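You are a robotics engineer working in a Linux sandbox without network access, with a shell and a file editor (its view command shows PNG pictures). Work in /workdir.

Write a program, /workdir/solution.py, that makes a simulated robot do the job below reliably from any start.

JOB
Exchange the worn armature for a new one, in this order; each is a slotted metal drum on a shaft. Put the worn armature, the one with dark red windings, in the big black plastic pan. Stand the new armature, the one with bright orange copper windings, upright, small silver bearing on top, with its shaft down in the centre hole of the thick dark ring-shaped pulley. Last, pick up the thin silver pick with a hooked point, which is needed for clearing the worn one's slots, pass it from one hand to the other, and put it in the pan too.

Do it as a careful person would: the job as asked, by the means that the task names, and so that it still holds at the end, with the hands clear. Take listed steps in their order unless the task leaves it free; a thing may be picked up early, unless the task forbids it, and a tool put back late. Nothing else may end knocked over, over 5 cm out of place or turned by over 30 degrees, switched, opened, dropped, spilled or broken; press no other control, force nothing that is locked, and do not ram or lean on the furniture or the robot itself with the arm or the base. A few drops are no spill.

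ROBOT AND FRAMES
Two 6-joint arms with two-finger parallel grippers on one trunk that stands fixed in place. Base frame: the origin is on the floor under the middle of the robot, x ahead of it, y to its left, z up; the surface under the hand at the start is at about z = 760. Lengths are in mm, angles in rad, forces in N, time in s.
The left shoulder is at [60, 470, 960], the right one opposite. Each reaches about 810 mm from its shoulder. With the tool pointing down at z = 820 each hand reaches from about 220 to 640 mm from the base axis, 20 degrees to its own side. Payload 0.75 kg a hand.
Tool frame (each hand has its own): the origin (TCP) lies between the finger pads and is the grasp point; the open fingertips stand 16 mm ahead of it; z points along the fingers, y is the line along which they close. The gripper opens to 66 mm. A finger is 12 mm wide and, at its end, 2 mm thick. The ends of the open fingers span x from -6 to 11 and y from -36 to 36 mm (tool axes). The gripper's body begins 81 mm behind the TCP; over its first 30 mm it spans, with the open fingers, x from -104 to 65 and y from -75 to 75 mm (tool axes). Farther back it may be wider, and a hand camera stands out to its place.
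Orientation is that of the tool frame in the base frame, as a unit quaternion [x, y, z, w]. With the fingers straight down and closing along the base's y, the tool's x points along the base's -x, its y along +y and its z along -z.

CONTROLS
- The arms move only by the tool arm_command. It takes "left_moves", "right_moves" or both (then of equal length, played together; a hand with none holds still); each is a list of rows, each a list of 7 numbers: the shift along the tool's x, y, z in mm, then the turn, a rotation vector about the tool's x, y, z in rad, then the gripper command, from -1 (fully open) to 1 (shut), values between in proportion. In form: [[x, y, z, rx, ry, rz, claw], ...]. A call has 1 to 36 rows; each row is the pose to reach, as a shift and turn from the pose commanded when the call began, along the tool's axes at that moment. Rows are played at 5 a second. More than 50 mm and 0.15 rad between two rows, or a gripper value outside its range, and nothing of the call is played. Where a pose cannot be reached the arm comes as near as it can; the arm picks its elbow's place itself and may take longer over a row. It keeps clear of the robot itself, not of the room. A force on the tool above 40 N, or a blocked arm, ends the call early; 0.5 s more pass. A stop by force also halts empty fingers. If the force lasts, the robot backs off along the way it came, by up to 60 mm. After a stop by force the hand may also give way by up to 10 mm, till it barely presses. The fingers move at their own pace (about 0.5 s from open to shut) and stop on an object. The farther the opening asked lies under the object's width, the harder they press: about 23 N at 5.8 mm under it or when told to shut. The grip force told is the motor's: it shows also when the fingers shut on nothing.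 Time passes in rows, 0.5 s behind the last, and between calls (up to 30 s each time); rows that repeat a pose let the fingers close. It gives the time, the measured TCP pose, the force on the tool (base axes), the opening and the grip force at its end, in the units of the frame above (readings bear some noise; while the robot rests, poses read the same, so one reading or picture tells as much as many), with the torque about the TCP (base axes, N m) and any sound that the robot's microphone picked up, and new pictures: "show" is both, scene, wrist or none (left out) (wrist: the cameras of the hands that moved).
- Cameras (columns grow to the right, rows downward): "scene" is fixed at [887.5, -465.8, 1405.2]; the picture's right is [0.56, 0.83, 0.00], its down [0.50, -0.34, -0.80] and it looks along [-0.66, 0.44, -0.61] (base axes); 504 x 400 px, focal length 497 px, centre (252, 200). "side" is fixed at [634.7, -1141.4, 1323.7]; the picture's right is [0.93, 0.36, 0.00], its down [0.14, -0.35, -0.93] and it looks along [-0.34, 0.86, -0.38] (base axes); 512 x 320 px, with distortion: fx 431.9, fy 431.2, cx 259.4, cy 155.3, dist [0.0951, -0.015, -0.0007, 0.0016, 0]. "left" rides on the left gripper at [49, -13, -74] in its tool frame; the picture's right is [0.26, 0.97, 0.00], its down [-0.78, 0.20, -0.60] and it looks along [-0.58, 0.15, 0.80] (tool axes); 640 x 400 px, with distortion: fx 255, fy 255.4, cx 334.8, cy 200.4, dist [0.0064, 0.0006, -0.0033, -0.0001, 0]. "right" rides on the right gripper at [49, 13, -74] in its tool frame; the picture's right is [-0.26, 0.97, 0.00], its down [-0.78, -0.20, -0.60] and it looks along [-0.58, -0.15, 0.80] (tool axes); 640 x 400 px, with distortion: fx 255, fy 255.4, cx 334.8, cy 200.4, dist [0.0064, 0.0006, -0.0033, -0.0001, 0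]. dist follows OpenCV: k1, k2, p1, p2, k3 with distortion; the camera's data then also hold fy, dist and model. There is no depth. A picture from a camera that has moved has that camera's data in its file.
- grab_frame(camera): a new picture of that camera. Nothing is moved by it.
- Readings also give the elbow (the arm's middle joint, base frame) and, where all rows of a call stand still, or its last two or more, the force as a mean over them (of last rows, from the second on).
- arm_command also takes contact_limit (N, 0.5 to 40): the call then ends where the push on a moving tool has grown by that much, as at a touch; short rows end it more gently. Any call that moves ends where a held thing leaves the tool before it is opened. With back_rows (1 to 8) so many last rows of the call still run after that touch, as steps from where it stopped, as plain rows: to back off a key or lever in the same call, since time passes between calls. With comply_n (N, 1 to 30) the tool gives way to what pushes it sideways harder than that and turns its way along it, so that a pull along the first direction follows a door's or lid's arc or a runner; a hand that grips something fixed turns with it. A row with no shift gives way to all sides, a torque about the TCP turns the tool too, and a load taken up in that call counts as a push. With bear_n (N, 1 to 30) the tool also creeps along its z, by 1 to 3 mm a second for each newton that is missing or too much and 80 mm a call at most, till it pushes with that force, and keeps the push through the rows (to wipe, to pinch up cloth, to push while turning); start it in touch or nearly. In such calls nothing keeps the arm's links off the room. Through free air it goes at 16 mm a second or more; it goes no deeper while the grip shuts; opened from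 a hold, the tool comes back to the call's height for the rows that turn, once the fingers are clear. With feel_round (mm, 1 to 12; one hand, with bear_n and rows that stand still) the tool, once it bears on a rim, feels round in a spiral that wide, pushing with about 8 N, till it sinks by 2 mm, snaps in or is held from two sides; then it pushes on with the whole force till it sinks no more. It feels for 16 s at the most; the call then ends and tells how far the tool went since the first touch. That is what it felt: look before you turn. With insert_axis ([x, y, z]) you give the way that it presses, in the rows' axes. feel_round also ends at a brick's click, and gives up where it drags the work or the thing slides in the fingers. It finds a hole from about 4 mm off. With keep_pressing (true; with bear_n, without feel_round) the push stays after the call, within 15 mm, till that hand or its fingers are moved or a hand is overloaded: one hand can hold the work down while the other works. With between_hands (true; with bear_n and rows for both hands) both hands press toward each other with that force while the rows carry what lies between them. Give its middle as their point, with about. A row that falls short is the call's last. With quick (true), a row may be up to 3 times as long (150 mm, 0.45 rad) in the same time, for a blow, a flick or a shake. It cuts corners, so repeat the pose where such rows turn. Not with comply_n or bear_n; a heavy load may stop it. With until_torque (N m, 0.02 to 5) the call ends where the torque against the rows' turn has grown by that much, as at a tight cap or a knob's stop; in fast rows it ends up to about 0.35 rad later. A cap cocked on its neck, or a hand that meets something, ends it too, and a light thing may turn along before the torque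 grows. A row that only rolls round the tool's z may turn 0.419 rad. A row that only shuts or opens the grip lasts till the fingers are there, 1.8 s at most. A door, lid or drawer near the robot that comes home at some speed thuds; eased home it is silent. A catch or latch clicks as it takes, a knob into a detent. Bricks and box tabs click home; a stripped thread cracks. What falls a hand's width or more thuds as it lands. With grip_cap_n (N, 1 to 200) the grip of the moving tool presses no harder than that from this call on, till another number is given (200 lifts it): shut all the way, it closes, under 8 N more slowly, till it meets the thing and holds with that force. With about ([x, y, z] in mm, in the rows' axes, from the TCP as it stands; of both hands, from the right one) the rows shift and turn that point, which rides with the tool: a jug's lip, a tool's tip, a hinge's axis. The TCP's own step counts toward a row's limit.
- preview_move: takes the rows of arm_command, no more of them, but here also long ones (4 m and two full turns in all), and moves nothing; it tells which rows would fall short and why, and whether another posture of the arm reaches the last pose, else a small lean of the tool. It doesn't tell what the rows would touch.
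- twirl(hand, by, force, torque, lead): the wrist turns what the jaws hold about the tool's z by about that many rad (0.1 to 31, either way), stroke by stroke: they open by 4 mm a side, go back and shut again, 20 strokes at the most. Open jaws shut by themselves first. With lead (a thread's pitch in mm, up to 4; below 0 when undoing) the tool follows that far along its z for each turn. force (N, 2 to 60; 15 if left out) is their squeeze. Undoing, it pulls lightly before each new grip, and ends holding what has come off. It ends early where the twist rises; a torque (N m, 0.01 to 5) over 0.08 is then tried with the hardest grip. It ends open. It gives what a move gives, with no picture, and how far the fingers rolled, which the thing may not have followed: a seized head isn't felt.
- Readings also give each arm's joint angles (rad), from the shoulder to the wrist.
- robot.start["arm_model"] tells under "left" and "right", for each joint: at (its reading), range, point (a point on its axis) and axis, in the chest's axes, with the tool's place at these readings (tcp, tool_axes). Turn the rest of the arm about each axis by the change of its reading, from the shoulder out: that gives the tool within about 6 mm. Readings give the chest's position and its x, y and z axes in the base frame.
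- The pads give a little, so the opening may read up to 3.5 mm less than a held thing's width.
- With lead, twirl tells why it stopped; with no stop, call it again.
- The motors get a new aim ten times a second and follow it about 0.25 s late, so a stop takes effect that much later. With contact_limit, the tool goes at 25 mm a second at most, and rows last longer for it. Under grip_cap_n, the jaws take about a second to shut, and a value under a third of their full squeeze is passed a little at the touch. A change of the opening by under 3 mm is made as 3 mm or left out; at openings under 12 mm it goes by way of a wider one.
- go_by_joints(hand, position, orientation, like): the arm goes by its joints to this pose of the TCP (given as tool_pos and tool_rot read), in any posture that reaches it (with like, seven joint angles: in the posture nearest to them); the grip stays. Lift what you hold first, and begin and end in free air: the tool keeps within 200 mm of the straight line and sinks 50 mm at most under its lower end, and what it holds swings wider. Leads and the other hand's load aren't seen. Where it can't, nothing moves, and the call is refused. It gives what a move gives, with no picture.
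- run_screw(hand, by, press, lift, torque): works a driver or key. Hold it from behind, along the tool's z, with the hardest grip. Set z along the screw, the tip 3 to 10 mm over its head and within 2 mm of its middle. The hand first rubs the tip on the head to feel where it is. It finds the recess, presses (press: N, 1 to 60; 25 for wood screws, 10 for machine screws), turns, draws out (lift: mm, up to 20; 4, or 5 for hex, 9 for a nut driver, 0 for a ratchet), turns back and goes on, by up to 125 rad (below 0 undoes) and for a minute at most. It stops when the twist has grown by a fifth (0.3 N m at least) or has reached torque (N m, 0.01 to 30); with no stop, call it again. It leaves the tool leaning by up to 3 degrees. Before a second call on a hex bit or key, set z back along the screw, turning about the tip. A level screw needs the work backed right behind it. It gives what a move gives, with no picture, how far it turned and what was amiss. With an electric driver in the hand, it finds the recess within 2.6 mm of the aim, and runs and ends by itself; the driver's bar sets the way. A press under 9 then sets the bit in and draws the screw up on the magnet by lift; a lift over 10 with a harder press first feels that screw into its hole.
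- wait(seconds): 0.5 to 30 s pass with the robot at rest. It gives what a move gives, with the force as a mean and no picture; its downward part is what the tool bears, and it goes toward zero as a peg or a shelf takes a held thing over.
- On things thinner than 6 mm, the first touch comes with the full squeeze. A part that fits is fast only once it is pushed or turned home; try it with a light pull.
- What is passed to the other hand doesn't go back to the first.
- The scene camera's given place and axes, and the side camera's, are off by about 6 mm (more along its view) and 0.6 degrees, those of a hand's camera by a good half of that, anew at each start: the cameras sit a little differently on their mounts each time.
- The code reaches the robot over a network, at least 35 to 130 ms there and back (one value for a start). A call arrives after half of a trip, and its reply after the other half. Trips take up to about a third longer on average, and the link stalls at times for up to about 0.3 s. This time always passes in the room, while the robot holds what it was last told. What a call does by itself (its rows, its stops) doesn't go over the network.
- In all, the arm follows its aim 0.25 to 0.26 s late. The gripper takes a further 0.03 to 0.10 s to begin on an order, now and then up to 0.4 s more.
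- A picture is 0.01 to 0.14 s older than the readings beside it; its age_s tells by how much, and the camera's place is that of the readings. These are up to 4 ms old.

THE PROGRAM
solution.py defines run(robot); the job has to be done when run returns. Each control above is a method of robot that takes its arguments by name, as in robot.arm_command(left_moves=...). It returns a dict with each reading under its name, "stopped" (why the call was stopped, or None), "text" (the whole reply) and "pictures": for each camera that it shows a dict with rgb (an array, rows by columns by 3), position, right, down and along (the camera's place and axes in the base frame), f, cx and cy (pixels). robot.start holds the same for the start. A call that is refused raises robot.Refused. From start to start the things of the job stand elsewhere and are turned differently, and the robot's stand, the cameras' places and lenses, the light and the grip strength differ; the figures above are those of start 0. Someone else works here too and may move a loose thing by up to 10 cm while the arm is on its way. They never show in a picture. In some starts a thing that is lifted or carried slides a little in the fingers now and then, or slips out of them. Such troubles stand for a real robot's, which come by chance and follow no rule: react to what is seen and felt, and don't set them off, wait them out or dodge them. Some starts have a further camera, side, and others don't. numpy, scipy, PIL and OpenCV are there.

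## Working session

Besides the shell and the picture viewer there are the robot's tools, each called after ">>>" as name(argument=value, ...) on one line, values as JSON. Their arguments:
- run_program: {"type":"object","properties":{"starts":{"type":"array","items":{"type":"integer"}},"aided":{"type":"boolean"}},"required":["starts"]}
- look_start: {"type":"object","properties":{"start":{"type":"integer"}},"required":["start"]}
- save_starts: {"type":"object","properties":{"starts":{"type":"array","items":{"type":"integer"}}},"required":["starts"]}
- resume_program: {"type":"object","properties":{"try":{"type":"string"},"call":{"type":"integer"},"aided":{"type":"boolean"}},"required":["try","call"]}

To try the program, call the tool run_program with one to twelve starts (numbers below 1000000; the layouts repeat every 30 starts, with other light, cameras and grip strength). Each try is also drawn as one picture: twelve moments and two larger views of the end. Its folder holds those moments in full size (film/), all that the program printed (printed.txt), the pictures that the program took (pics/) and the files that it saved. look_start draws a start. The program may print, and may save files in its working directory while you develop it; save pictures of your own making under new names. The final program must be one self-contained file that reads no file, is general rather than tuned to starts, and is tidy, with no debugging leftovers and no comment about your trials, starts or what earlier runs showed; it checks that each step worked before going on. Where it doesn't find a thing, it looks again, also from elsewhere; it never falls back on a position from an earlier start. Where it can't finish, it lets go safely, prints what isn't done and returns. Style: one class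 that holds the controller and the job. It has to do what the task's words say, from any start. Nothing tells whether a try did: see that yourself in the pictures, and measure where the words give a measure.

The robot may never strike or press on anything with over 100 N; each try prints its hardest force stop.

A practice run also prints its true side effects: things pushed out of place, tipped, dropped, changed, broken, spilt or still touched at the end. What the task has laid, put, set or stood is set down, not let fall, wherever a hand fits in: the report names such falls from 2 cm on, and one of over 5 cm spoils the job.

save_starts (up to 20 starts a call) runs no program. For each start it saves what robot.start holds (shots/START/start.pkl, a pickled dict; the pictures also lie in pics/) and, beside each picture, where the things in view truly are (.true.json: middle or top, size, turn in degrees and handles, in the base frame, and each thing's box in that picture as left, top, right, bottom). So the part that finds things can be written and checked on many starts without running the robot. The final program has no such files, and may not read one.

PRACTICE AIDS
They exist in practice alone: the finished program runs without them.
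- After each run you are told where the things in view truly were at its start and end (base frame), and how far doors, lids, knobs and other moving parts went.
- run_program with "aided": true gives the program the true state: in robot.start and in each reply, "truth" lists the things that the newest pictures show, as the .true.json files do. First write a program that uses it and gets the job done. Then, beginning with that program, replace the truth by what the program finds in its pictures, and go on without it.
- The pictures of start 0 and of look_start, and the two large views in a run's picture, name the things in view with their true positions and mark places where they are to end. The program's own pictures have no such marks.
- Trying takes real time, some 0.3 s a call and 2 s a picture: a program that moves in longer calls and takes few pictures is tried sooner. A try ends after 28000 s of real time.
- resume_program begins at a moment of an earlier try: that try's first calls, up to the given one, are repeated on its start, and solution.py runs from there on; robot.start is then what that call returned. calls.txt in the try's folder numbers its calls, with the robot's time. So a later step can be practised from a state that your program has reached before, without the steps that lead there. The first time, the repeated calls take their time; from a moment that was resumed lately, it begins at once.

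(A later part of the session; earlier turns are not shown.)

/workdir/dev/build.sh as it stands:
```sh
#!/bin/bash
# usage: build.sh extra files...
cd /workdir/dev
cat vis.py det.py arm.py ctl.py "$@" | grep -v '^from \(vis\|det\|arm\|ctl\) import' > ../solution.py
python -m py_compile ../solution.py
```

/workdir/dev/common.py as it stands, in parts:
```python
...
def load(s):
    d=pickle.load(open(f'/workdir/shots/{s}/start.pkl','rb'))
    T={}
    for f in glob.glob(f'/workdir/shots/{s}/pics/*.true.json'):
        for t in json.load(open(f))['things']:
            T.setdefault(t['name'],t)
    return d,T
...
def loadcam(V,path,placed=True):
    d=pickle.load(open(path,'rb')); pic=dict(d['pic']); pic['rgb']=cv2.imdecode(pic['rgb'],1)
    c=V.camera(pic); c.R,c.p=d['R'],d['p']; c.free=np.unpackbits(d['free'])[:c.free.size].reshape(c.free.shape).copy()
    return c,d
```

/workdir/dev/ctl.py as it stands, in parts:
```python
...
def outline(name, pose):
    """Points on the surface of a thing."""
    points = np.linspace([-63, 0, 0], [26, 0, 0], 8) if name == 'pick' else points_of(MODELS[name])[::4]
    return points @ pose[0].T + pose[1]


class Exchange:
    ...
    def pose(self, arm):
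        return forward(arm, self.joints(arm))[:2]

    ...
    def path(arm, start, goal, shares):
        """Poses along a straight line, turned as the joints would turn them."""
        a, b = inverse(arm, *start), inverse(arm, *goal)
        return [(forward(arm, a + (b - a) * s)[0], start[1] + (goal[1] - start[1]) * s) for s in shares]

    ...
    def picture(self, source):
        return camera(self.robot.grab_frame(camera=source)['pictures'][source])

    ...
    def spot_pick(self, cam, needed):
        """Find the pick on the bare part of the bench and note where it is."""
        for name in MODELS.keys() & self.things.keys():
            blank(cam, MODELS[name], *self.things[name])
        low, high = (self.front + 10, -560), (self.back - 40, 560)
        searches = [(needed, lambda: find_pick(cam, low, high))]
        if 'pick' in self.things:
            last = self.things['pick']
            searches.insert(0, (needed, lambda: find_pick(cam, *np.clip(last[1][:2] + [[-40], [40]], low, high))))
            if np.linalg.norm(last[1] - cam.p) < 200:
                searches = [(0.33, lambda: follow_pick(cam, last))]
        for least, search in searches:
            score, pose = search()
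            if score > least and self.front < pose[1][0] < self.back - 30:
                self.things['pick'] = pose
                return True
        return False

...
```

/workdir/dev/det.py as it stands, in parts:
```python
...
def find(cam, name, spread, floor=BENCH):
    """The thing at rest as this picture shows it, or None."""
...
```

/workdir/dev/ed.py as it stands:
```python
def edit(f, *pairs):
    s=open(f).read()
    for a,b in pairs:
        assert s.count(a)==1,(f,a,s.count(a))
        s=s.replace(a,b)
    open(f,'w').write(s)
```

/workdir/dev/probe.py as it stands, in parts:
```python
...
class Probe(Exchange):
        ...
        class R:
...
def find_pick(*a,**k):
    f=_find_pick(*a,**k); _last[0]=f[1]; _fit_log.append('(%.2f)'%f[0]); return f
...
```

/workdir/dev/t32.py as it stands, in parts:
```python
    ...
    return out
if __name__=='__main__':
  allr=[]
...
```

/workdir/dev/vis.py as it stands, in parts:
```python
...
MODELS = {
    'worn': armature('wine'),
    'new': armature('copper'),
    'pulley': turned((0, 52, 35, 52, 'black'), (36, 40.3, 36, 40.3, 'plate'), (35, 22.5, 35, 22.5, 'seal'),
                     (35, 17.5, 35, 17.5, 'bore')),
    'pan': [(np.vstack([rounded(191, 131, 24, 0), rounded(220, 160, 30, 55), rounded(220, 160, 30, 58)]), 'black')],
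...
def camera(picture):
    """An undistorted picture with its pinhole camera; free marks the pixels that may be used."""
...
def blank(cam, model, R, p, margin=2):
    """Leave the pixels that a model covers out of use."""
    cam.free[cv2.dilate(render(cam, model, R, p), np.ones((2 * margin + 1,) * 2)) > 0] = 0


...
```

>>> run_program(starts=[516], aided=true)

```text
start 516: the program ran to its end; ended at 220 s after 139 calls; force stops 0; side effects: none; picture: runs/051_start516/film.png
truly, at the start (base frame, mm): armature middle [409.0, -60.0, 815.0], turned -78.0 degrees; drain pan middle [424.0, -275.0, 789.0], turned 117.0 degrees; new armature middle [419.0, 224.0, 815.0], turned 125.0 degrees; pulley bore top [470.0, 50.0, 763.0], turned -90.0 degrees; hook pick middle [289.0, -85.0, 764.0], turned 156.0 degrees; new armature bearing middle [419.0, 224.0, 859.0], turned to 0.0 degrees (shut 0.0, open 360.0); scorched slot wedge middle [412.0, -26.0, 829.0], turned -78.0 degrees; armature bearing middle [409.0, -60.0, 859.0], turned to -0.0 degrees (shut 0.0, open 360.0); scorched slot wedge middle [383.0, -37.0, 829.0], turned -78.0 degrees; slot wedge middle [402.0, -26.0, 814.0], turned -78.0 degrees; slot wedge middle [391.0, -30.0, 814.0], turned -78.0 degrees; slot wedge middle [377.0, -46.0, 814.0], turned -78.0 degrees; pulley middle [470.0, 50.0, 778.0], turned -90.0 degrees; pulley bearing middle [470.0, 50.0, 781.0], turned to -0.0 degrees (shut 0.0, open 360.0); compressor shaft middle [626.0, 204.0, 878.0], turned to -0.0 degrees (shut 0.0, open 360.0); socket wrench middle [584.0, 100.0, 768.0], turned 4.0 degrees
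truly, at the end (base frame, mm): armature middle [407.0, -256.0, 801.0], turned -26.0 degrees; drain pan middle [424.0, -275.0, 789.0], turned 117.0 degrees; new armature middle [473.0, 47.0, 818.0], turned 114.0 degrees; pulley bore top [470.0, 50.0, 763.0], turned -90.0 degrees; hook pick middle [289.0, -85.0, 764.0], turned 156.0 degrees; slot wedge middle [396.0, -276.0, 827.0], turned -26.0 degrees; slot wedge middle [406.0, -278.0, 828.0], turned -26.0 degrees; slot wedge middle [386.0, -273.0, 823.0], turned -26.0 degrees; slot wedge middle [379.0, -268.0, 816.0], turned -26.0 degrees; scorched slot wedge middle [373.0, -243.0, 809.0], turned -26.0 degrees; armature bearing middle [409.0, -220.0, 828.0], turned to 0.0 degrees (shut 0.0, open 360.0); scorched slot wedge middle [388.0, -227.0, 787.0], turned -26.0 degrees
truly, parts that move: new armature bearing turns from 0 (shut) to 360 (open) degrees: 0 at the start, 0 to 0 on the way, 0 at the end; armature bearing turns from 0 (shut) to 360 (open) degrees: -0 at the start, -0 to -0 on the way, 0 at the end; pulley bearing turns from 0 (shut) to 360 (open) degrees: -0 at the start, -0 to -0 on the way, -0 at the end; compressor shaft turns from 0 (shut) to 360 (open) degrees: -0 at the start, -0 to -0 on the way, -0 at the end
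The pick is no longer where it was.
The pick is no longer where it was.
The pick is no longer where it was.
Stopped: the pick was not found. Not done: passing the pick from hand to hand and putting it in the pan.
```

```bash
cd /workdir/dev && grep -n "spot\|>> \(take\|bin_pick\|overview\|locate\)" ../runs/051_start516/trace.txt | grep -i "pick\|pulley" | cut -c1-190; cat common.py; python - <<'E'
import pickle,glob,json,numpy as np
# true pick places per layout relative to the front edge
for f in sorted(glob.glob('/workdir/shots/*/'),key=lambda f:int(f.split('/')[3]))[:30]:
    n=int(f.split('/')[3]); T={}
    for j in glob.glob(f+'**/*.true.json',recursive=True):
        d=json.load(open(j)); d=d if isinstance(d,list) else d.get('things',d)
        for t in d: T[t['name']]=t
    if 'hook pick' in T and 'pulley' in T:
        p=T['hook pick']; c=p.get('centre'); y=np.radians(p['yaw']); fr=T['pulley']['centre'][0]-205
        print(n,c,p['yaw'],'handle mid - front %.0f'%(c[0]+18*np.cos(y)-fr),'ends %.0f %.0f'%(c[0]+44*np.cos(y)-fr,c[0]-44*np.cos(y)-fr))
E
```

```text
1:[0 t0] >> overview worn new pulley pan
6:[7 t20] spot#1 r pulley True [469.8  51.5 790. ] tilt 0 az 0 (s0.84 w1.26) true [470  50 778] tilt 0 yaw -90.0 off [ 0.  -0.3 -0.1  1.1  0.   0.2]
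9:[9 t24] spot#3 r pulley True [471.7  54.  790. ] tilt 0 az 0 (s0.86 w1.26) true [470  50 778] tilt 0 yaw -90.0 off [ 0.  -0.1 -0.1  0.7 -0.4 -0.6]
11:[9 t24] >> locate right pulley
13:[11 t29] spot#5 r pulley True [471.4  53.1 790. ] tilt 0 az 0 (s0.82 w1.18) true [470  50 778] tilt 0 yaw -90.0 off [ 0.1 -0.1 -0.1  0.7 -0.3  0.1]
14:[11 t29] >> overview pick
64:[43 t82] spot#15 l pulley True [473.   57.4 790. ] tilt 0 az 0 (s0.87 w1.06) true [470  50 778] tilt 0 yaw -90.0 off [ 0.6  0.2  0.2  5.4  1.6 -0.4]
67:[45 t86] spot#17 l pulley True [470.6  60.  790. ] tilt 0 az 0 (s0.80 w1.17) true [470  50 778] tilt 0 yaw -90.0 off [ 0.5  0.2  0.3  5.   2.6 -2.1]
69:[45 t86] >> locate left pulley
71:[47 t88] spot#19 l pulley True [470.1  60.9 790. ] tilt 0 az 0 (s0.81 w1.18) true [470  50 778] tilt 0 yaw -90.0 off [-0.3  0.2  0.2  5.4  3.2 -4.8]
126:[82 t130] >> bin_pick
127:[82 t130] >> locate left pick
129:[84 t132] spot#28 l pick False [487.  116.6 763.5] tilt 0 az 141 (0.20) (0.40) true [289 -85 764] tilt 0 yaw 156.0 off [-0.3  0.2  0.2  5.5  3.3 -5.3]
130:[84 t132] >> overview pick
132:[88 t137] spot#29 l pick False [487.  116.6 763.5] tilt 0 az 141 (-0.00) (0.07) true [289 -85 764] tilt 0 yaw 156.0 off [-0.3  0.2  0.2  5.5  3.3 -5.3]
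134:[90 t143] spot#30 l pick False [487.  116.6 763.5] tilt 0 az 141 (0.18) (0.33) true [289 -85 764] tilt 0 yaw 156.0 off [-0.3  0.2  0.2  5.5  3.3 -5.3]
136:[92 t147] spot#31 l pick False None None (0.46) true [289 -85 764] tilt 0 yaw 156.0 off [-0.3  0.2  0.2  5.5  3.3 -5.3]
138:[94 t150] spot#32 l pick True [278.4 -71.1 763.5] tilt 0 az 157 (0.64) true [289 -85 764] tilt 0 yaw 156.0 off [-0.3  0.2  0.2  5.5  3.3 -5.3]
140:[96 t153] spot#33 l pick False [278.4 -71.1 763.5] tilt 0 az 157 (0.61) (0.62) true [289 -85 764] tilt 0 yaw 156.0 off [-0.3  0.2  0.2  5.5  3.3 -5.3]
141:[96 t153] >> take_pick left
143:[98 t158] spot#34 l pick False [278.4 -71.1 763.5] tilt 0 az 157 (f0.62) true [289 -85 764] tilt 0 yaw 156.0 off [-0.3  0.2  0.2  5.5  3.3 -5.3]
146:[99 t159] >> bin_pick
147:[99 t159] >> locate left pick
149:[101 t161] spot#35 l pick False [278.4 -71.1 763.5] tilt 0 az 157 (0.62) (0.61) true [289 -85 764] tilt 0 yaw 156.0 off [-0.3  0.2  0.2  5.5  3.3 -5.3]
150:[101 t161] >> overview pick
152:[105 t166] spot#36 l pick True [278.4 -70.2 763.5] tilt 0 az 157 (0.58) true [289 -85 764] tilt 0 yaw 156.0 off [-0.3  0.2  0.2  5.5  3.3 -5.3]
153:[105 t166] >> take_pick left
155:[107 t170] spot#37 l pick False [278.4 -70.2 763.5] tilt 0 az 157 (f0.61) true [289 -85 764] tilt 0 yaw 156.0 off [-0.3  0.2  0.2  5.5  3.3 -5.3]
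158:[108 t171] >> bin_pick
159:[108 t171] >> locate left pick
161:[110 t173] spot#38 l pick False [278.4 -70.2 763.5] tilt 0 az 157 (0.62) (0.61) true [289 -85 764] tilt 0 yaw 156.0 off [-0.3  0.2  0.2  5.5  3.3 -5.3]
162:[110 t173] >> overview pick
164:[114 t178] spot#39 l pick True [277.7 -70.2 763.5] tilt 0 az 157 (0.57) true [289 -85 764] tilt 0 yaw 156.0 off [-0.3  0.2  0.2  5.5  3.3 -5.3]
165:[114 t178] >> take_pick left
167:[116 t182] spot#40 l pick False [277.7 -70.2 763.5] tilt 0 az 157 (f0.62) true [289 -85 764] tilt 0 yaw 156.0 off [-0.3  0.2  0.2  5.5  3.3 -5.3]
170:[117 t183] >> bin_pick
171:[117 t183] >> locate left pick
173:[119 t185] spot#41 l pick False [277.7 -70.2 763.5] tilt 0 az 157 (0.63) (0.63) true [289 -85 764] tilt 0 yaw 156.0 off [-0.3  0.2  0.2  5.5  3.3 -5.3]
174:[119 t185] >> overview pick
176:[123 t190] spot#42 l pick False [277.7 -70.2 763.5] tilt 0 az 157 (0.56) (0.56) true [289 -85 764] tilt 0 yaw 156.0 off [-0.3  0.2  0.2  5.5  3.3 -5.3]
178:[125 t195] spot#43 l pick False [277.7 -70.2 763.5] tilt 0 az 157 (0.60) (0.60) true [289 -85 764] tilt 0 yaw 156.0 off [-0.3  0.2  0.2  5.5  3.3 -5.3]
180:[127 t200] spot#44 l pick False None None (0.42) true [289 -85 764] tilt 0 yaw 156.0 off [-0.3  0.2  0.2  5.5  3.3 -5.3]
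182:[129 t203] spot#45 l pick False None None (0.64) true [289 -85 764] tilt 0 yaw 156.0 off [-0.3  0.2  0.2  5.5  3.3 -5.3]
184:[131 t206] spot#46 l pick False None None (0.04) true [289 -85 764] tilt 0 yaw 156.0 off [-0.3  0.2  0.2  5.5  3.3 -5.3]
186:[133 t209] spot#47 l pick False None None (0.35) true [289 -85 764] tilt 0 yaw 156.0 off [-0.3  0.2  0.2  5.5  3.3 -5.3]
188:[135 t212] spot#48 l pick False None None (0.20) true [289 -85 764] tilt 0 yaw 156.0 off [-0.3  0.2  0.2  5.5  3.3 -5.3]
190:[137 t216] spot#49 l pick False None None (0.34) true [289 -85 764] tilt 0 yaw 156.0 off [-0.3  0.2  0.2  5.5  3.3 -5.3]
192:[139 t220] spot#50 l pick False None None (0.36) true [289 -85 764] tilt 0 yaw 156.0 off [-0.3  0.2  0.2  5.5  3.3 -5.3]
import pickle, json, numpy as np, cv2, glob, os
def load(s):
    d=pickle.load(open(f'/workdir/shots/{s}/start.pkl','rb'))
    T={}
    for f in glob.glob(f'/workdir/shots/{s}/pics/*.true.json'):
        for t in json.load(open(f))['things']:
            T.setdefault(t['name'],t)
    return d,T
def save(name,rgb): cv2.imwrite(f'/workdir/view/{name}.png',rgb[:,:,::-1])
def grid(ims,n):
    h=max(i.shape[0] for i in ims); w=max(i.shape[1] for i in ims)
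    rows=(len(ims)+n-1)//n
    G=np.zeros((rows*h,n*w,3),np.uint8)
    for k,i in enumerate(ims): G[k//n*h:k//n*h+i.shape[0],k%n*w:k%n*w+i.shape[1]]=i
    return G
def rd(p): return cv2.imread(p)[:,:,::-1].copy()
def runpics(run,names): return [rd(f'/workdir/runs/{run}/pics/{n}.png') for n in names]
def proj(c,P):
    R=np.array([c['right'],c['down'],c['along']],float); q=(np.asarray(P,float)-c['position'])@R.T
    x=q[...,0]/q[...,2]; y=q[...,1]/q[...,2]
    if 'dist' in c:
        k1,k2,p1,p2,k3=c['dist']; r2=x*x+y*y; g=1+k1*r2+k2*r2*r2+k3*r2**3
        x,y=x*g+2*p1*x*y+p2*(r2+2*x*x), y*g+p1*(r2+2*y*y)+2*p2*x*y
    return np.stack([c['f']*x+c['cx'],c.get('fy',c['f'])*y+c['cy']],-1)
def rect(c,o,u,v,ur,vr,s):
    U,V=np.meshgrid(np.arange(ur[0],ur[1],1/s),np.arange(vr[1],vr[0],-1/s))
    p=proj(c,np.array(o)+U[...,None]*u+V[...,None]*v).astype(np.float32)
    return cv2.remap(c['rgb'],p[...,0],p[...,1],cv2.INTER_CUBIC)
def ticks(im,ur,vr,s,step=10):
    im=im.copy()
    for u in range(int(np.ceil(ur[0]/step))*step,int(ur[1]),step):
        x=int((u-ur[0])*s); cv2.putText(im,str(u),(x-8,12),0,0.35,(0,255,255),1)
        for v in range(int(np.ceil(vr[0]/step))*step,int(vr[1]),step): cv2.circle(im,(x,int((vr[1]-v)*s)),1,(0,255,255),-1)
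    for v in range(int(np.ceil(vr[0]/step))*step,int(vr[1]),step): cv2.putText(im,str(v),(0,int((vr[1]-v)*s)+3),0,0.35,(0,255,255),1)
    return im
def loadcam(V,path,placed=True):
    d=pickle.load(open(path,'rb')); pic=dict(d['pic']); pic['rgb']=cv2.imdecode(pic['rgb'],1)
    c=V.camera(pic); c.R,c.p=d['R'],d['p']; c.free=np.unpackbits(d['free'])[:c.free.size].reshape(c.free.shape).copy()
    return c,d
0 [310.0, -19.0, 764.0] 41.0 handle mid - front 109 ends 128 62
1 [295.0, -32.0, 764.0] -128.0 handle mid - front 69 ends 53 107
2 [331.0, -94.0, 764.0] -139.0 handle mid - front 52 ends 33 99
3 [318.0, 79.0, 764.0] -71.0 handle mid - front 59 ends 67 39
4 [250.0, 6.0, 764.0] -94.0 handle mid - front 34 ends 32 38
5 [291.0, -86.0, 764.0] 153.0 handle mid - front 60 ends 37 115
6 [289.0, -85.0, 764.0] 156.0 handle mid - front 8 ends -16 64
7 [265.0, 29.0, 764.0] -166.0 handle mid - front 33 ends 7 93
8 [327.0, -40.0, 764.0] -19.0 handle mid - front 79 ends 104 20
9 [287.0, 19.0, 764.0] -103.0 handle mid - front 18 ends 12 32
10 [342.0, -58.0, 764.0] 167.0 handle mid - front 59 ends 34 120
11 [254.0, -65.0, 764.0] -2.0 handle mid - front 57 ends 83 -5
12 [332.0, -90.0, 764.0] -147.0 handle mid - front 52 ends 30 104
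13 [341.0, -29.0, 764.0] -56.0 handle mid - front 86 ends 101 51
14 [253.0, 73.0, 764.0] -85.0 handle mid - front 40 ends 42 34
15 [273.0, 85.0, 764.0] -80.0 handle mid - front 61 ends 66 50
16 [388.0, 37.0, 764.0] -100.0 handle mid - front 120 ends 115 131
17 [317.0, 5.0, 764.0] -62.0 handle mid - front 110 ends 123 81
18 [302.0, 59.0, 764.0] 134.0 handle mid - front 74 ends 56 118
19 [321.0, -38.0, 764.0] -72.0 handle mid - front 62 ends 70 42
20 [262.0, -28.0, 764.0] 162.0 handle mid - front 30 ends 5 89
21 [315.0, -105.0, 764.0] -77.0 handle mid - front 54 ends 60 40
22 [367.0, 39.0, 764.0] -73.0 handle mid - front 107 ends 115 89
23 [295.0, -71.0, 764.0] -101.0 handle mid - front 27 ends 22 38
24 [289.0, -73.0, 764.0] -167.0 handle mid - front 56 ends 31 117
25 [292.0, 49.0, 764.0] 0.0 handle mid - front 45 ends 71 -17
26 [362.0, -105.0, 764.0] -75.0 handle mid - front 102 ends 108 86
27 [267.0, -29.0, 764.0] 112.0 handle mid - front 45 ends 36 68
28 [323.0, 189.0, 764.0] 156.0 handle mid - front 42 ends 18 98
29 [315.0, 102.0, 764.0] -100.0 handle mid - front 97 ends 92 108
```

```bash
cd /workdir/dev && cat > t45.py <<'E'
import sys
from common import *
import ctl as V
from multiprocessing import Pool
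cv2.setNumThreads(1)
def one(n):
    d,T=load(n); out=[]
    if 'hook pick' not in T: return out
    P=np.array(T['hook pick']['centre']); fr=T['pulley']['centre'][0]-205
    for src in ('scene','side'):
        if src not in d['pictures']: continue
        cam=V.camera(d['pictures'][src])
        for name in V.MODELS:
            f=V.find(cam,name,V.FIXED_SPREAD)
            if f is not None and f.worth>0.68: V.blank(cam,V.MODELS[name],f.R,f.p)
        for lo in (23,10,-5,-20,-35):
            s,(R,p)=V.find_pick(cam,(fr+lo,-560),(fr+290-40,560))
            out.append((n,src,lo,s,np.linalg.norm((p-18*R[:,0]-P)[:2])<35,p[0]-fr))
    return out
if __name__=='__main__':
    ns=sorted(int(f.split('/')[3]) for f in glob.glob('/workdir/shots/*/'))
    with Pool(8) as p: rows=sum(p.map(one,ns),[])
    for src in ('scene','side'):
        for lo in (23,10,-5,-20,-35):
            r=[x for x in rows if x[1]==src and x[2]==lo]
            print(src,lo,len(r),'right',sum(x[4] and x[3]>0.42 for x in r),'wrong',[(x[0],round(x[3],2),int(x[5])) for x in r if not x[4] and x[3]>0.42])
E
nproc; time python t45.py
```

```text
2
scene 23 41 right 34 wrong [(16, 0.53, 116), (20, 0.54, 34)]
scene 10 41 right 35 wrong [(16, 0.53, 115), (20, 0.54, 34)]
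scene -5 41 right 34 wrong [(16, 0.52, 116), (20, 0.54, 34), (29, 0.49, -4)]
scene -20 41 right 36 wrong [(16, 0.52, 115)]
scene -35 41 right 36 wrong [(16, 0.53, 115)]
side 23 41 right 12 wrong [(0, 0.57, 105), (1, 0.53, 120), (5, 0.54, 30), (6, 0.57, 155), (17, 0.54, 28), (21, 0.54, 105), (25, 0.44, 233), (33, 0.47, 95), (37, 0.56, 214), (39, 0.51, 195)]
side 10 41 right 12 wrong [(0, 0.57, 105), (1, 0.54, 120), (5, 0.54, 30), (6, 0.57, 155), (9, 0.5, 1), (17, 0.54, 28), (21, 0.54, 105), (25, 0.44, 233), (33, 0.45, 95), (37, 0.56, 211), (39, 0.52, 195)]
side -5 41 right 11 wrong [(0, 0.57, 105), (1, 0.52, 120), (5, 0.53, 30), (6, 0.57, 156), (7, 0.49, -27), (9, 0.5, 2), (17, 0.54, 28), (20, 0.5, 208), (21, 0.55, 105), (25, 0.44, 233), (33, 0.47, 95), (37, 0.56, 212), (39, 0.51, 195)]
side -20 41 right 12 wrong [(0, 0.57, 105), (1, 0.52, 121), (2, 0.5, -17), (5, 0.54, 30), (6, 0.57, 156), (7, 0.52, -26), (9, 0.5, 2), (17, 0.53, 29), (21, 0.53, 106), (25, 0.44, 233), (33, 0.47, 95), (37, 0.56, 210), (39, 0.51, 195)]
side -35 41 right 12 wrong [(0, 0.57, 105), (1, 0.52, 119), (2, 0.47, -17), (5, 0.53, 30), (6, 0.57, 155), (7, 0.52, -26), (8, 0.44, 135), (9, 0.5, 1), (17, 0.53, 29), (21, 0.53, 105), (25, 0.44, 233), (33, 0.46, 94), (37, 0.56, 211), (39, 0.51, 196)]
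real	3m45.536s
user	7m24.494s
sys	0m1.598s
```

```bash
cd /workdir/dev && cat > t46.py <<'E'
import sys,re
from common import *
import ctl as V
from multiprocessing import Pool
cv2.setNumThreads(1)
def one(f):
    cam,d=loadcam(V,f); T=d['truth']
    if 'hook pick' not in T or 'pulley' not in T or d['held'] or cam.p[2]<940: return []
    P=np.array(T['hook pick']['centre']); fr=round((T['pulley']['centre'][0]-420)/50)*50+215
    if d['other'][2] is not None and d['other'][1]<10: return []
    for name in V.MODELS.keys()&d['things'].keys(): V.blank(cam,V.MODELS[name],*d['things'][name])
    out=[]
    for lo in (10,-20,-35):
        s,(R,p)=V.find_pick(cam,(fr+lo,-560),(fr+250,560))
        out.append((f,lo,s,np.linalg.norm((p-18*R[:,0]-P)[:2])<40,p[0]-fr))
    return out
if __name__=='__main__':
    fs=sorted(sum([glob.glob('/workdir/runs/%s_*/cam*.pkl'%r) for r in ('024','038','048','051')],[]))
    fs=fs[::max(1,len(fs)//400)]
    with Pool(8) as p: rows=sum(p.map(one,fs),[])
    for lo in (10,-20,-35):
        r=[x for x in rows if x[1]==lo]
        print(lo,len(r),'right',sum(x[3] and x[2]>0.46 for x in r),'wrong',[(x[0][14:-4],round(x[2],2),int(x[4])) for x in r if not x[3] and x[2]>0.46])
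E
time timeout 560 python t46.py
```

```text
10 285 right 55 wrong [('024_start45/cam039', 0.47, 68), ('024_start47/cam049', 0.47, 150), ('038_start335/cam011', 0.47, 152), ('038_start350/cam020', 0.46, 158)]
-20 285 right 54 wrong [('024_start43/cam015', 0.58, -14), ('024_start45/cam039', 0.46, 68), ('024_start47/cam049', 0.47, 150), ('038_start335/cam011', 0.47, 152), ('038_start350/cam020', 0.46, 159), ('048_start392/cam045', 0.48, -13), ('051_start516/cam131', 0.53, -6)]
-35 285 right 54 wrong [('024_start43/cam015', 0.59, -14), ('024_start45/cam039', 0.47, 67), ('024_start47/cam049', 0.47, 150), ('038_start335/cam011', 0.47, 152), ('048_start392/cam045', 0.46, -12), ('051_start516/cam131', 0.53, -7)]
real	5m25.318s
user	10m38.899s
sys	0m3.150s
```

```bash
cd /workdir/dev && python - <<'E'
from ed import edit
edit('ctl.py',("""            if score > least and self.front < pose[1][0] < self.back - 30:
""","""            if score > least and outline('pick', pose)[:, 0].max() > self.front + 8 and pose[1][0] < self.back - 30:
"""),
('''"""Find the pick on the bare part of the bench and note where it is."""''','''"""Find the pick on the bare part of the bench, whose edge it may overhang, and note where it is."""'''))
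E
awk 'length>120' ctl.py; ./build.sh job.py probe.py
python - <<'E'
import sys; sys.path.insert(0,'/workdir/dev')
from common import *
import ctl as V
E=[]
for n in sorted(int(f.split('/')[3]) for f in glob.glob('/workdir/shots/*/')):
    d,T=load(n); f=V.find(V.camera(d['pictures']['scene']),'pulley',V.FIXED_SPREAD)
    E.append(f.p[0]-T['pulley']['centre'][0] if f is not None and 'pulley' in T else np.nan)
print(np.round(np.sort(E)))
E
```

```text
[-23. -16. -13.  -9.  -7.  -6.  -6.  -6.  -5.  -4.  -4.  -4.  -3.  -1.
  -1.  -1.  -1.  -1.  -1.  -1.  -1.   0.   1.   1.   2.   2.   3.   3.
   4.   4.   4.   5.   5.   6.   6.   7.   7.  10.  10.  11.  17.]
```

>>> run_program(starts=[516,546,549], aided=true)

```text
start 516: the program ran to its end; ended at 231 s after 133 calls; force stops 0; side effects: none; picture: runs/052_start516/film.png
truly, at the start (base frame, mm): armature middle [409.0, -60.0, 815.0], turned -78.0 degrees; drain pan middle [424.0, -275.0, 789.0], turned 117.0 degrees; new armature middle [419.0, 224.0, 815.0], turned 125.0 degrees; pulley bore top [470.0, 50.0, 763.0], turned -90.0 degrees; hook pick middle [289.0, -85.0, 764.0], turned 156.0 degrees; new armature bearing middle [419.0, 224.0, 859.0], turned to 0.0 degrees (shut 0.0, open 360.0); scorched slot wedge middle [412.0, -26.0, 829.0], turned -78.0 degrees; armature bearing middle [409.0, -60.0, 859.0], turned to -0.0 degrees (shut 0.0, open 360.0); scorched slot wedge middle [383.0, -37.0, 829.0], turned -78.0 degrees; slot wedge middle [402.0, -26.0, 814.0], turned -78.0 degrees; slot wedge middle [391.0, -30.0, 814.0], turned -78.0 degrees; slot wedge middle [377.0, -46.0, 814.0], turned -78.0 degrees; pulley middle [470.0, 50.0, 778.0], turned -90.0 degrees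; pulley bearing middle [470.0, 50.0, 781.0], turned to -0.0 degrees (shut 0.0, open 360.0); compressor shaft middle [626.0, 204.0, 878.0], turned to -0.0 degrees (shut 0.0, open 360.0); socket wrench middle [584.0, 100.0, 768.0], turned 4.0 degrees
truly, at the end (base frame, mm): armature middle [409.0, -258.0, 801.0], turned -26.0 degrees; drain pan middle [425.0, -275.0, 789.0], turned 117.0 degrees; new armature middle [474.0, 47.0, 818.0], turned 112.0 degrees; pulley bore top [470.0, 50.0, 763.0], turned -90.0 degrees; hook pick middle [455.0, -332.0, 772.0], turned -174.0 degrees; slot wedge middle [397.0, -278.0, 827.0], turned -26.0 degrees; slot wedge middle [408.0, -279.0, 828.0], turned -26.0 degrees; slot wedge middle [388.0, -274.0, 823.0], turned -26.0 degrees; slot wedge middle [380.0, -269.0, 816.0], turned -26.0 degrees; scorched slot wedge middle [375.0, -245.0, 809.0], turned -26.0 degrees; armature bearing middle [410.0, -222.0, 828.0], turned to 0.0 degrees (shut 0.0, open 360.0); slot wedge middle [382.0, -245.0, 784.0], turned -26.0 degrees; scorched slot wedge middle [390.0, -229.0, 787.0], turned -26.0 degrees; compressor shaft middle [626.0, 204.0, 878.0], turned to -0.0 degrees (shut 0.0, open 360.0); compressor middle [630.0, 211.0, 820.0], turned -90.0 degrees; new armature bearing middle [474.0, 47.0, 862.0], turned to 0.0 degrees (shut 0.0, open 360.0)
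truly, parts that move: new armature bearing turns from 0 (shut) to 360 (open) degrees: 0 at the start, 0 to 0 on the way, 0 at the end; armature bearing turns from 0 (shut) to 360 (open) degrees: -0 at the start, -0 to -0 on the way, 0 at the end; pulley bearing turns from 0 (shut) to 360 (open) degrees: -0 at the start, -0 to -0 on the way, 0 at the end; compressor shaft turns from 0 (shut) to 360 (open) degrees: -0 at the start, -0 to -0 on the way, -0 at the end; long nose pliers handle turns from 0 (shut) to 32 (open) degrees: 0 at the start, 0 to 0 on the way, 0 at the end
Done.

start 546: the program ran to its end; ended at 246 s after 132 calls; force stops 0; side effects: none; picture: runs/052_start546/film.png
truly, at the start (base frame, mm): armature middle [409.0, -60.0, 815.0], turned -78.0 degrees; drain pan middle [424.0, -275.0, 789.0], turned 117.0 degrees; new armature middle [419.0, 224.0, 815.0], turned 125.0 degrees; pulley bore top [470.0, 50.0, 763.0], turned -90.0 degrees; hook pick middle [289.0, -85.0, 764.0], turned 156.0 degrees; armature bearing middle [409.0, -60.0, 859.0], turned to -0.0 degrees (shut 0.0, open 360.0); new armature bearing middle [419.0, 224.0, 859.0], turned to 0.0 degrees (shut 0.0, open 360.0); slot wedge middle [386.0, -86.0, 814.0], turned -78.0 degrees; slot wedge middle [379.0, -78.0, 814.0], turned -78.0 degrees; slot wedge middle [375.0, -68.0, 814.0], turned -78.0 degrees; scorched slot wedge middle [383.0, -37.0, 829.0], turned -78.0 degrees; slot wedge middle [375.0, -57.0, 814.0], turned -78.0 degrees; slot wedge middle [377.0, -46.0, 814.0], turned -78.0 degrees; scorched slot wedge middle [412.0, -26.0, 829.0], turned -78.0 degrees; slot wedge middle [391.0, -30.0, 814.0], turned -78.0 degrees; slot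 wedge middle [402.0, -26.0, 814.0], turned -78.0 degrees
truly, at the end (base frame, mm): armature middle [406.0, -245.0, 801.0], turned -27.0 degrees; drain pan middle [424.0, -275.0, 789.0], turned 117.0 degrees; new armature middle [472.0, 48.0, 818.0], turned 111.0 degrees; hook pick middle [451.0, -327.0, 771.0], turned -166.0 degrees; slot wedge middle [394.0, -265.0, 827.0], turned -27.0 degrees; slot wedge middle [404.0, -266.0, 828.0], turned -27.0 degrees; slot wedge middle [384.0, -261.0, 822.0], turned -27.0 degrees; slot wedge middle [377.0, -256.0, 816.0], turned -27.0 degrees; scorched slot wedge middle [372.0, -232.0, 809.0], turned -27.0 degrees; armature bearing middle [407.0, -209.0, 828.0], turned to 0.1 degrees (shut 0.0, open 360.0); scorched slot wedge middle [387.0, -216.0, 787.0], turned -27.0 degrees; compressor shaft middle [626.0, 204.0, 878.0], turned to -0.0 degrees (shut 0.0, open 360.0); compressor middle [630.0, 211.0, 820.0], turned -90.0 degrees; new armature bearing middle [472.0, 48.0, 862.0], turned to 0.2 degrees (shut 0.0, open 360.0)
truly, parts that move: armature bearing turns from 0 (shut) to 360 (open) degrees: -0 at the start, -0 to 0.1 on the way, 0.1 at the end; new armature bearing turns from 0 (shut) to 360 (open) degrees: 0 at the start, 0 to 0.2 on the way, 0.2 at the end; pulley bearing turns from 0 (shut) to 360 (open) degrees: -0 at the start, -0 to -0 on the way, 0 at the end; compressor shaft turns from 0 (shut) to 360 (open) degrees: -0 at the start, -0 to -0 on the way, -0 at the end; long nose pliers handle turns from 0 (shut) to 32 (open) degrees: 0 at the start, 0 to 0 on the way, 0 at the end; puller tip slides from -50 (shut) to 20 (open) mm: -0 at the start, -0 to -0 on the way, -0 at the end
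Done.

start 549: the program ran to its end; ended at 237 s after 126 calls; force stops 0; side effects: none; picture: runs/052_start549/film.png
truly, at the start (base frame, mm): armature middle [371.0, -228.0, 815.0], turned 169.0 degrees; drain pan middle [350.0, -419.0, 789.0], turned 12.0 degrees; new armature middle [459.0, 141.0, 815.0], turned 134.0 degrees; pulley bore top [470.0, -50.0, 763.0], turned -90.0 degrees; hook pick middle [287.0, 19.0, 764.0], turned -103.0 degrees; new armature bearing middle [459.0, 141.0, 859.0], turned to -0.0 degrees (shut 0.0, open 360.0); pulley middle [470.0, -50.0, 778.0], turned -90.0 degrees; pulley bearing middle [470.0, -50.0, 781.0], turned to -0.0 degrees (shut 0.0, open 360.0); armature bearing middle [371.0, -228.0, 859.0], turned to -0.0 degrees (shut 0.0, open 360.0); slot wedge middle [367.0, -194.0, 814.0], turned 169.0 degrees; slot wedge middle [377.0, -194.0, 814.0], turned 169.0 degrees; slot wedge middle [356.0, -197.0, 814.0], turned 169.0 degrees; slot wedge middle [388.0, -198.0, 814.0], turned 169.0 degrees; scorched slot wedge middle [402.0, -213.0, 829.0], turned 169.0 degrees; compressor shaft middle [626.0, 104.0, 878.0], turned to -0.0 degrees (shut 0.0, open 360.0); scorched slot wedge middle [401.0, -245.0, 829.0], turned 169.0 degrees
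truly, at the end (base frame, mm): armature middle [365.0, -416.0, 801.0], turned 157.0 degrees; drain pan middle [356.0, -419.0, 789.0], turned 12.0 degrees; new armature middle [471.0, -51.0, 818.0], turned 178.0 degrees; hook pick middle [292.0, -428.0, 768.0], turned 86.0 degrees; slot wedge middle [346.0, -429.0, 827.0], turned 157.0 degrees; slot wedge middle [354.0, -435.0, 828.0], turned 157.0 degrees; slot wedge middle [339.0, -421.0, 824.0], turned 157.0 degrees; slot wedge middle [335.0, -412.0, 819.0], turned 157.0 degrees; armature bearing middle [386.0, -388.0, 828.0], turned to 6.2 degrees (shut 0.0, open 360.0); scorched slot wedge middle [400.0, -427.0, 807.0], turned 157.0 degrees; scorched slot wedge middle [396.0, -404.0, 785.0], turned 157.0 degrees
truly, parts that move: new armature bearing turns from 0 (shut) to 360 (open) degrees: -0 at the start, -0.7 to -0 on the way, -0.7 at the end; pulley bearing turns from 0 (shut) to 360 (open) degrees: -0 at the start, -0 to -0 on the way, 0 at the end; armature bearing turns from 0 (shut) to 360 (open) degrees: -0 at the start, -0 to 6.2 on the way, 6.2 at the end; compressor shaft turns from 0 (shut) to 360 (open) degrees: -0 at the start, -0 to -0 on the way, -0 at the end; long nose pliers handle turns from 0 (shut) to 32 (open) degrees: 0 at the start, 0 to 0 on the way, 0 at the end
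Done.
```

```bash
cd /workdir/dev && python - <<'E'
from ed import edit
edit('ctl.py',(".max() > self.front + 8 and",".max() > self.front and"))
E
./build.sh job.py final.py && awk 'length>120' ../solution.py; cp vis.py det.py arm.py ctl.py job.py old3/ && cp ../solution.py old3/solution.py; tail -5 ../solution.py
```

```text
            print(f'The hands could not be cleared: {trouble}')


def run(robot):
    Exchange(robot).run()
```

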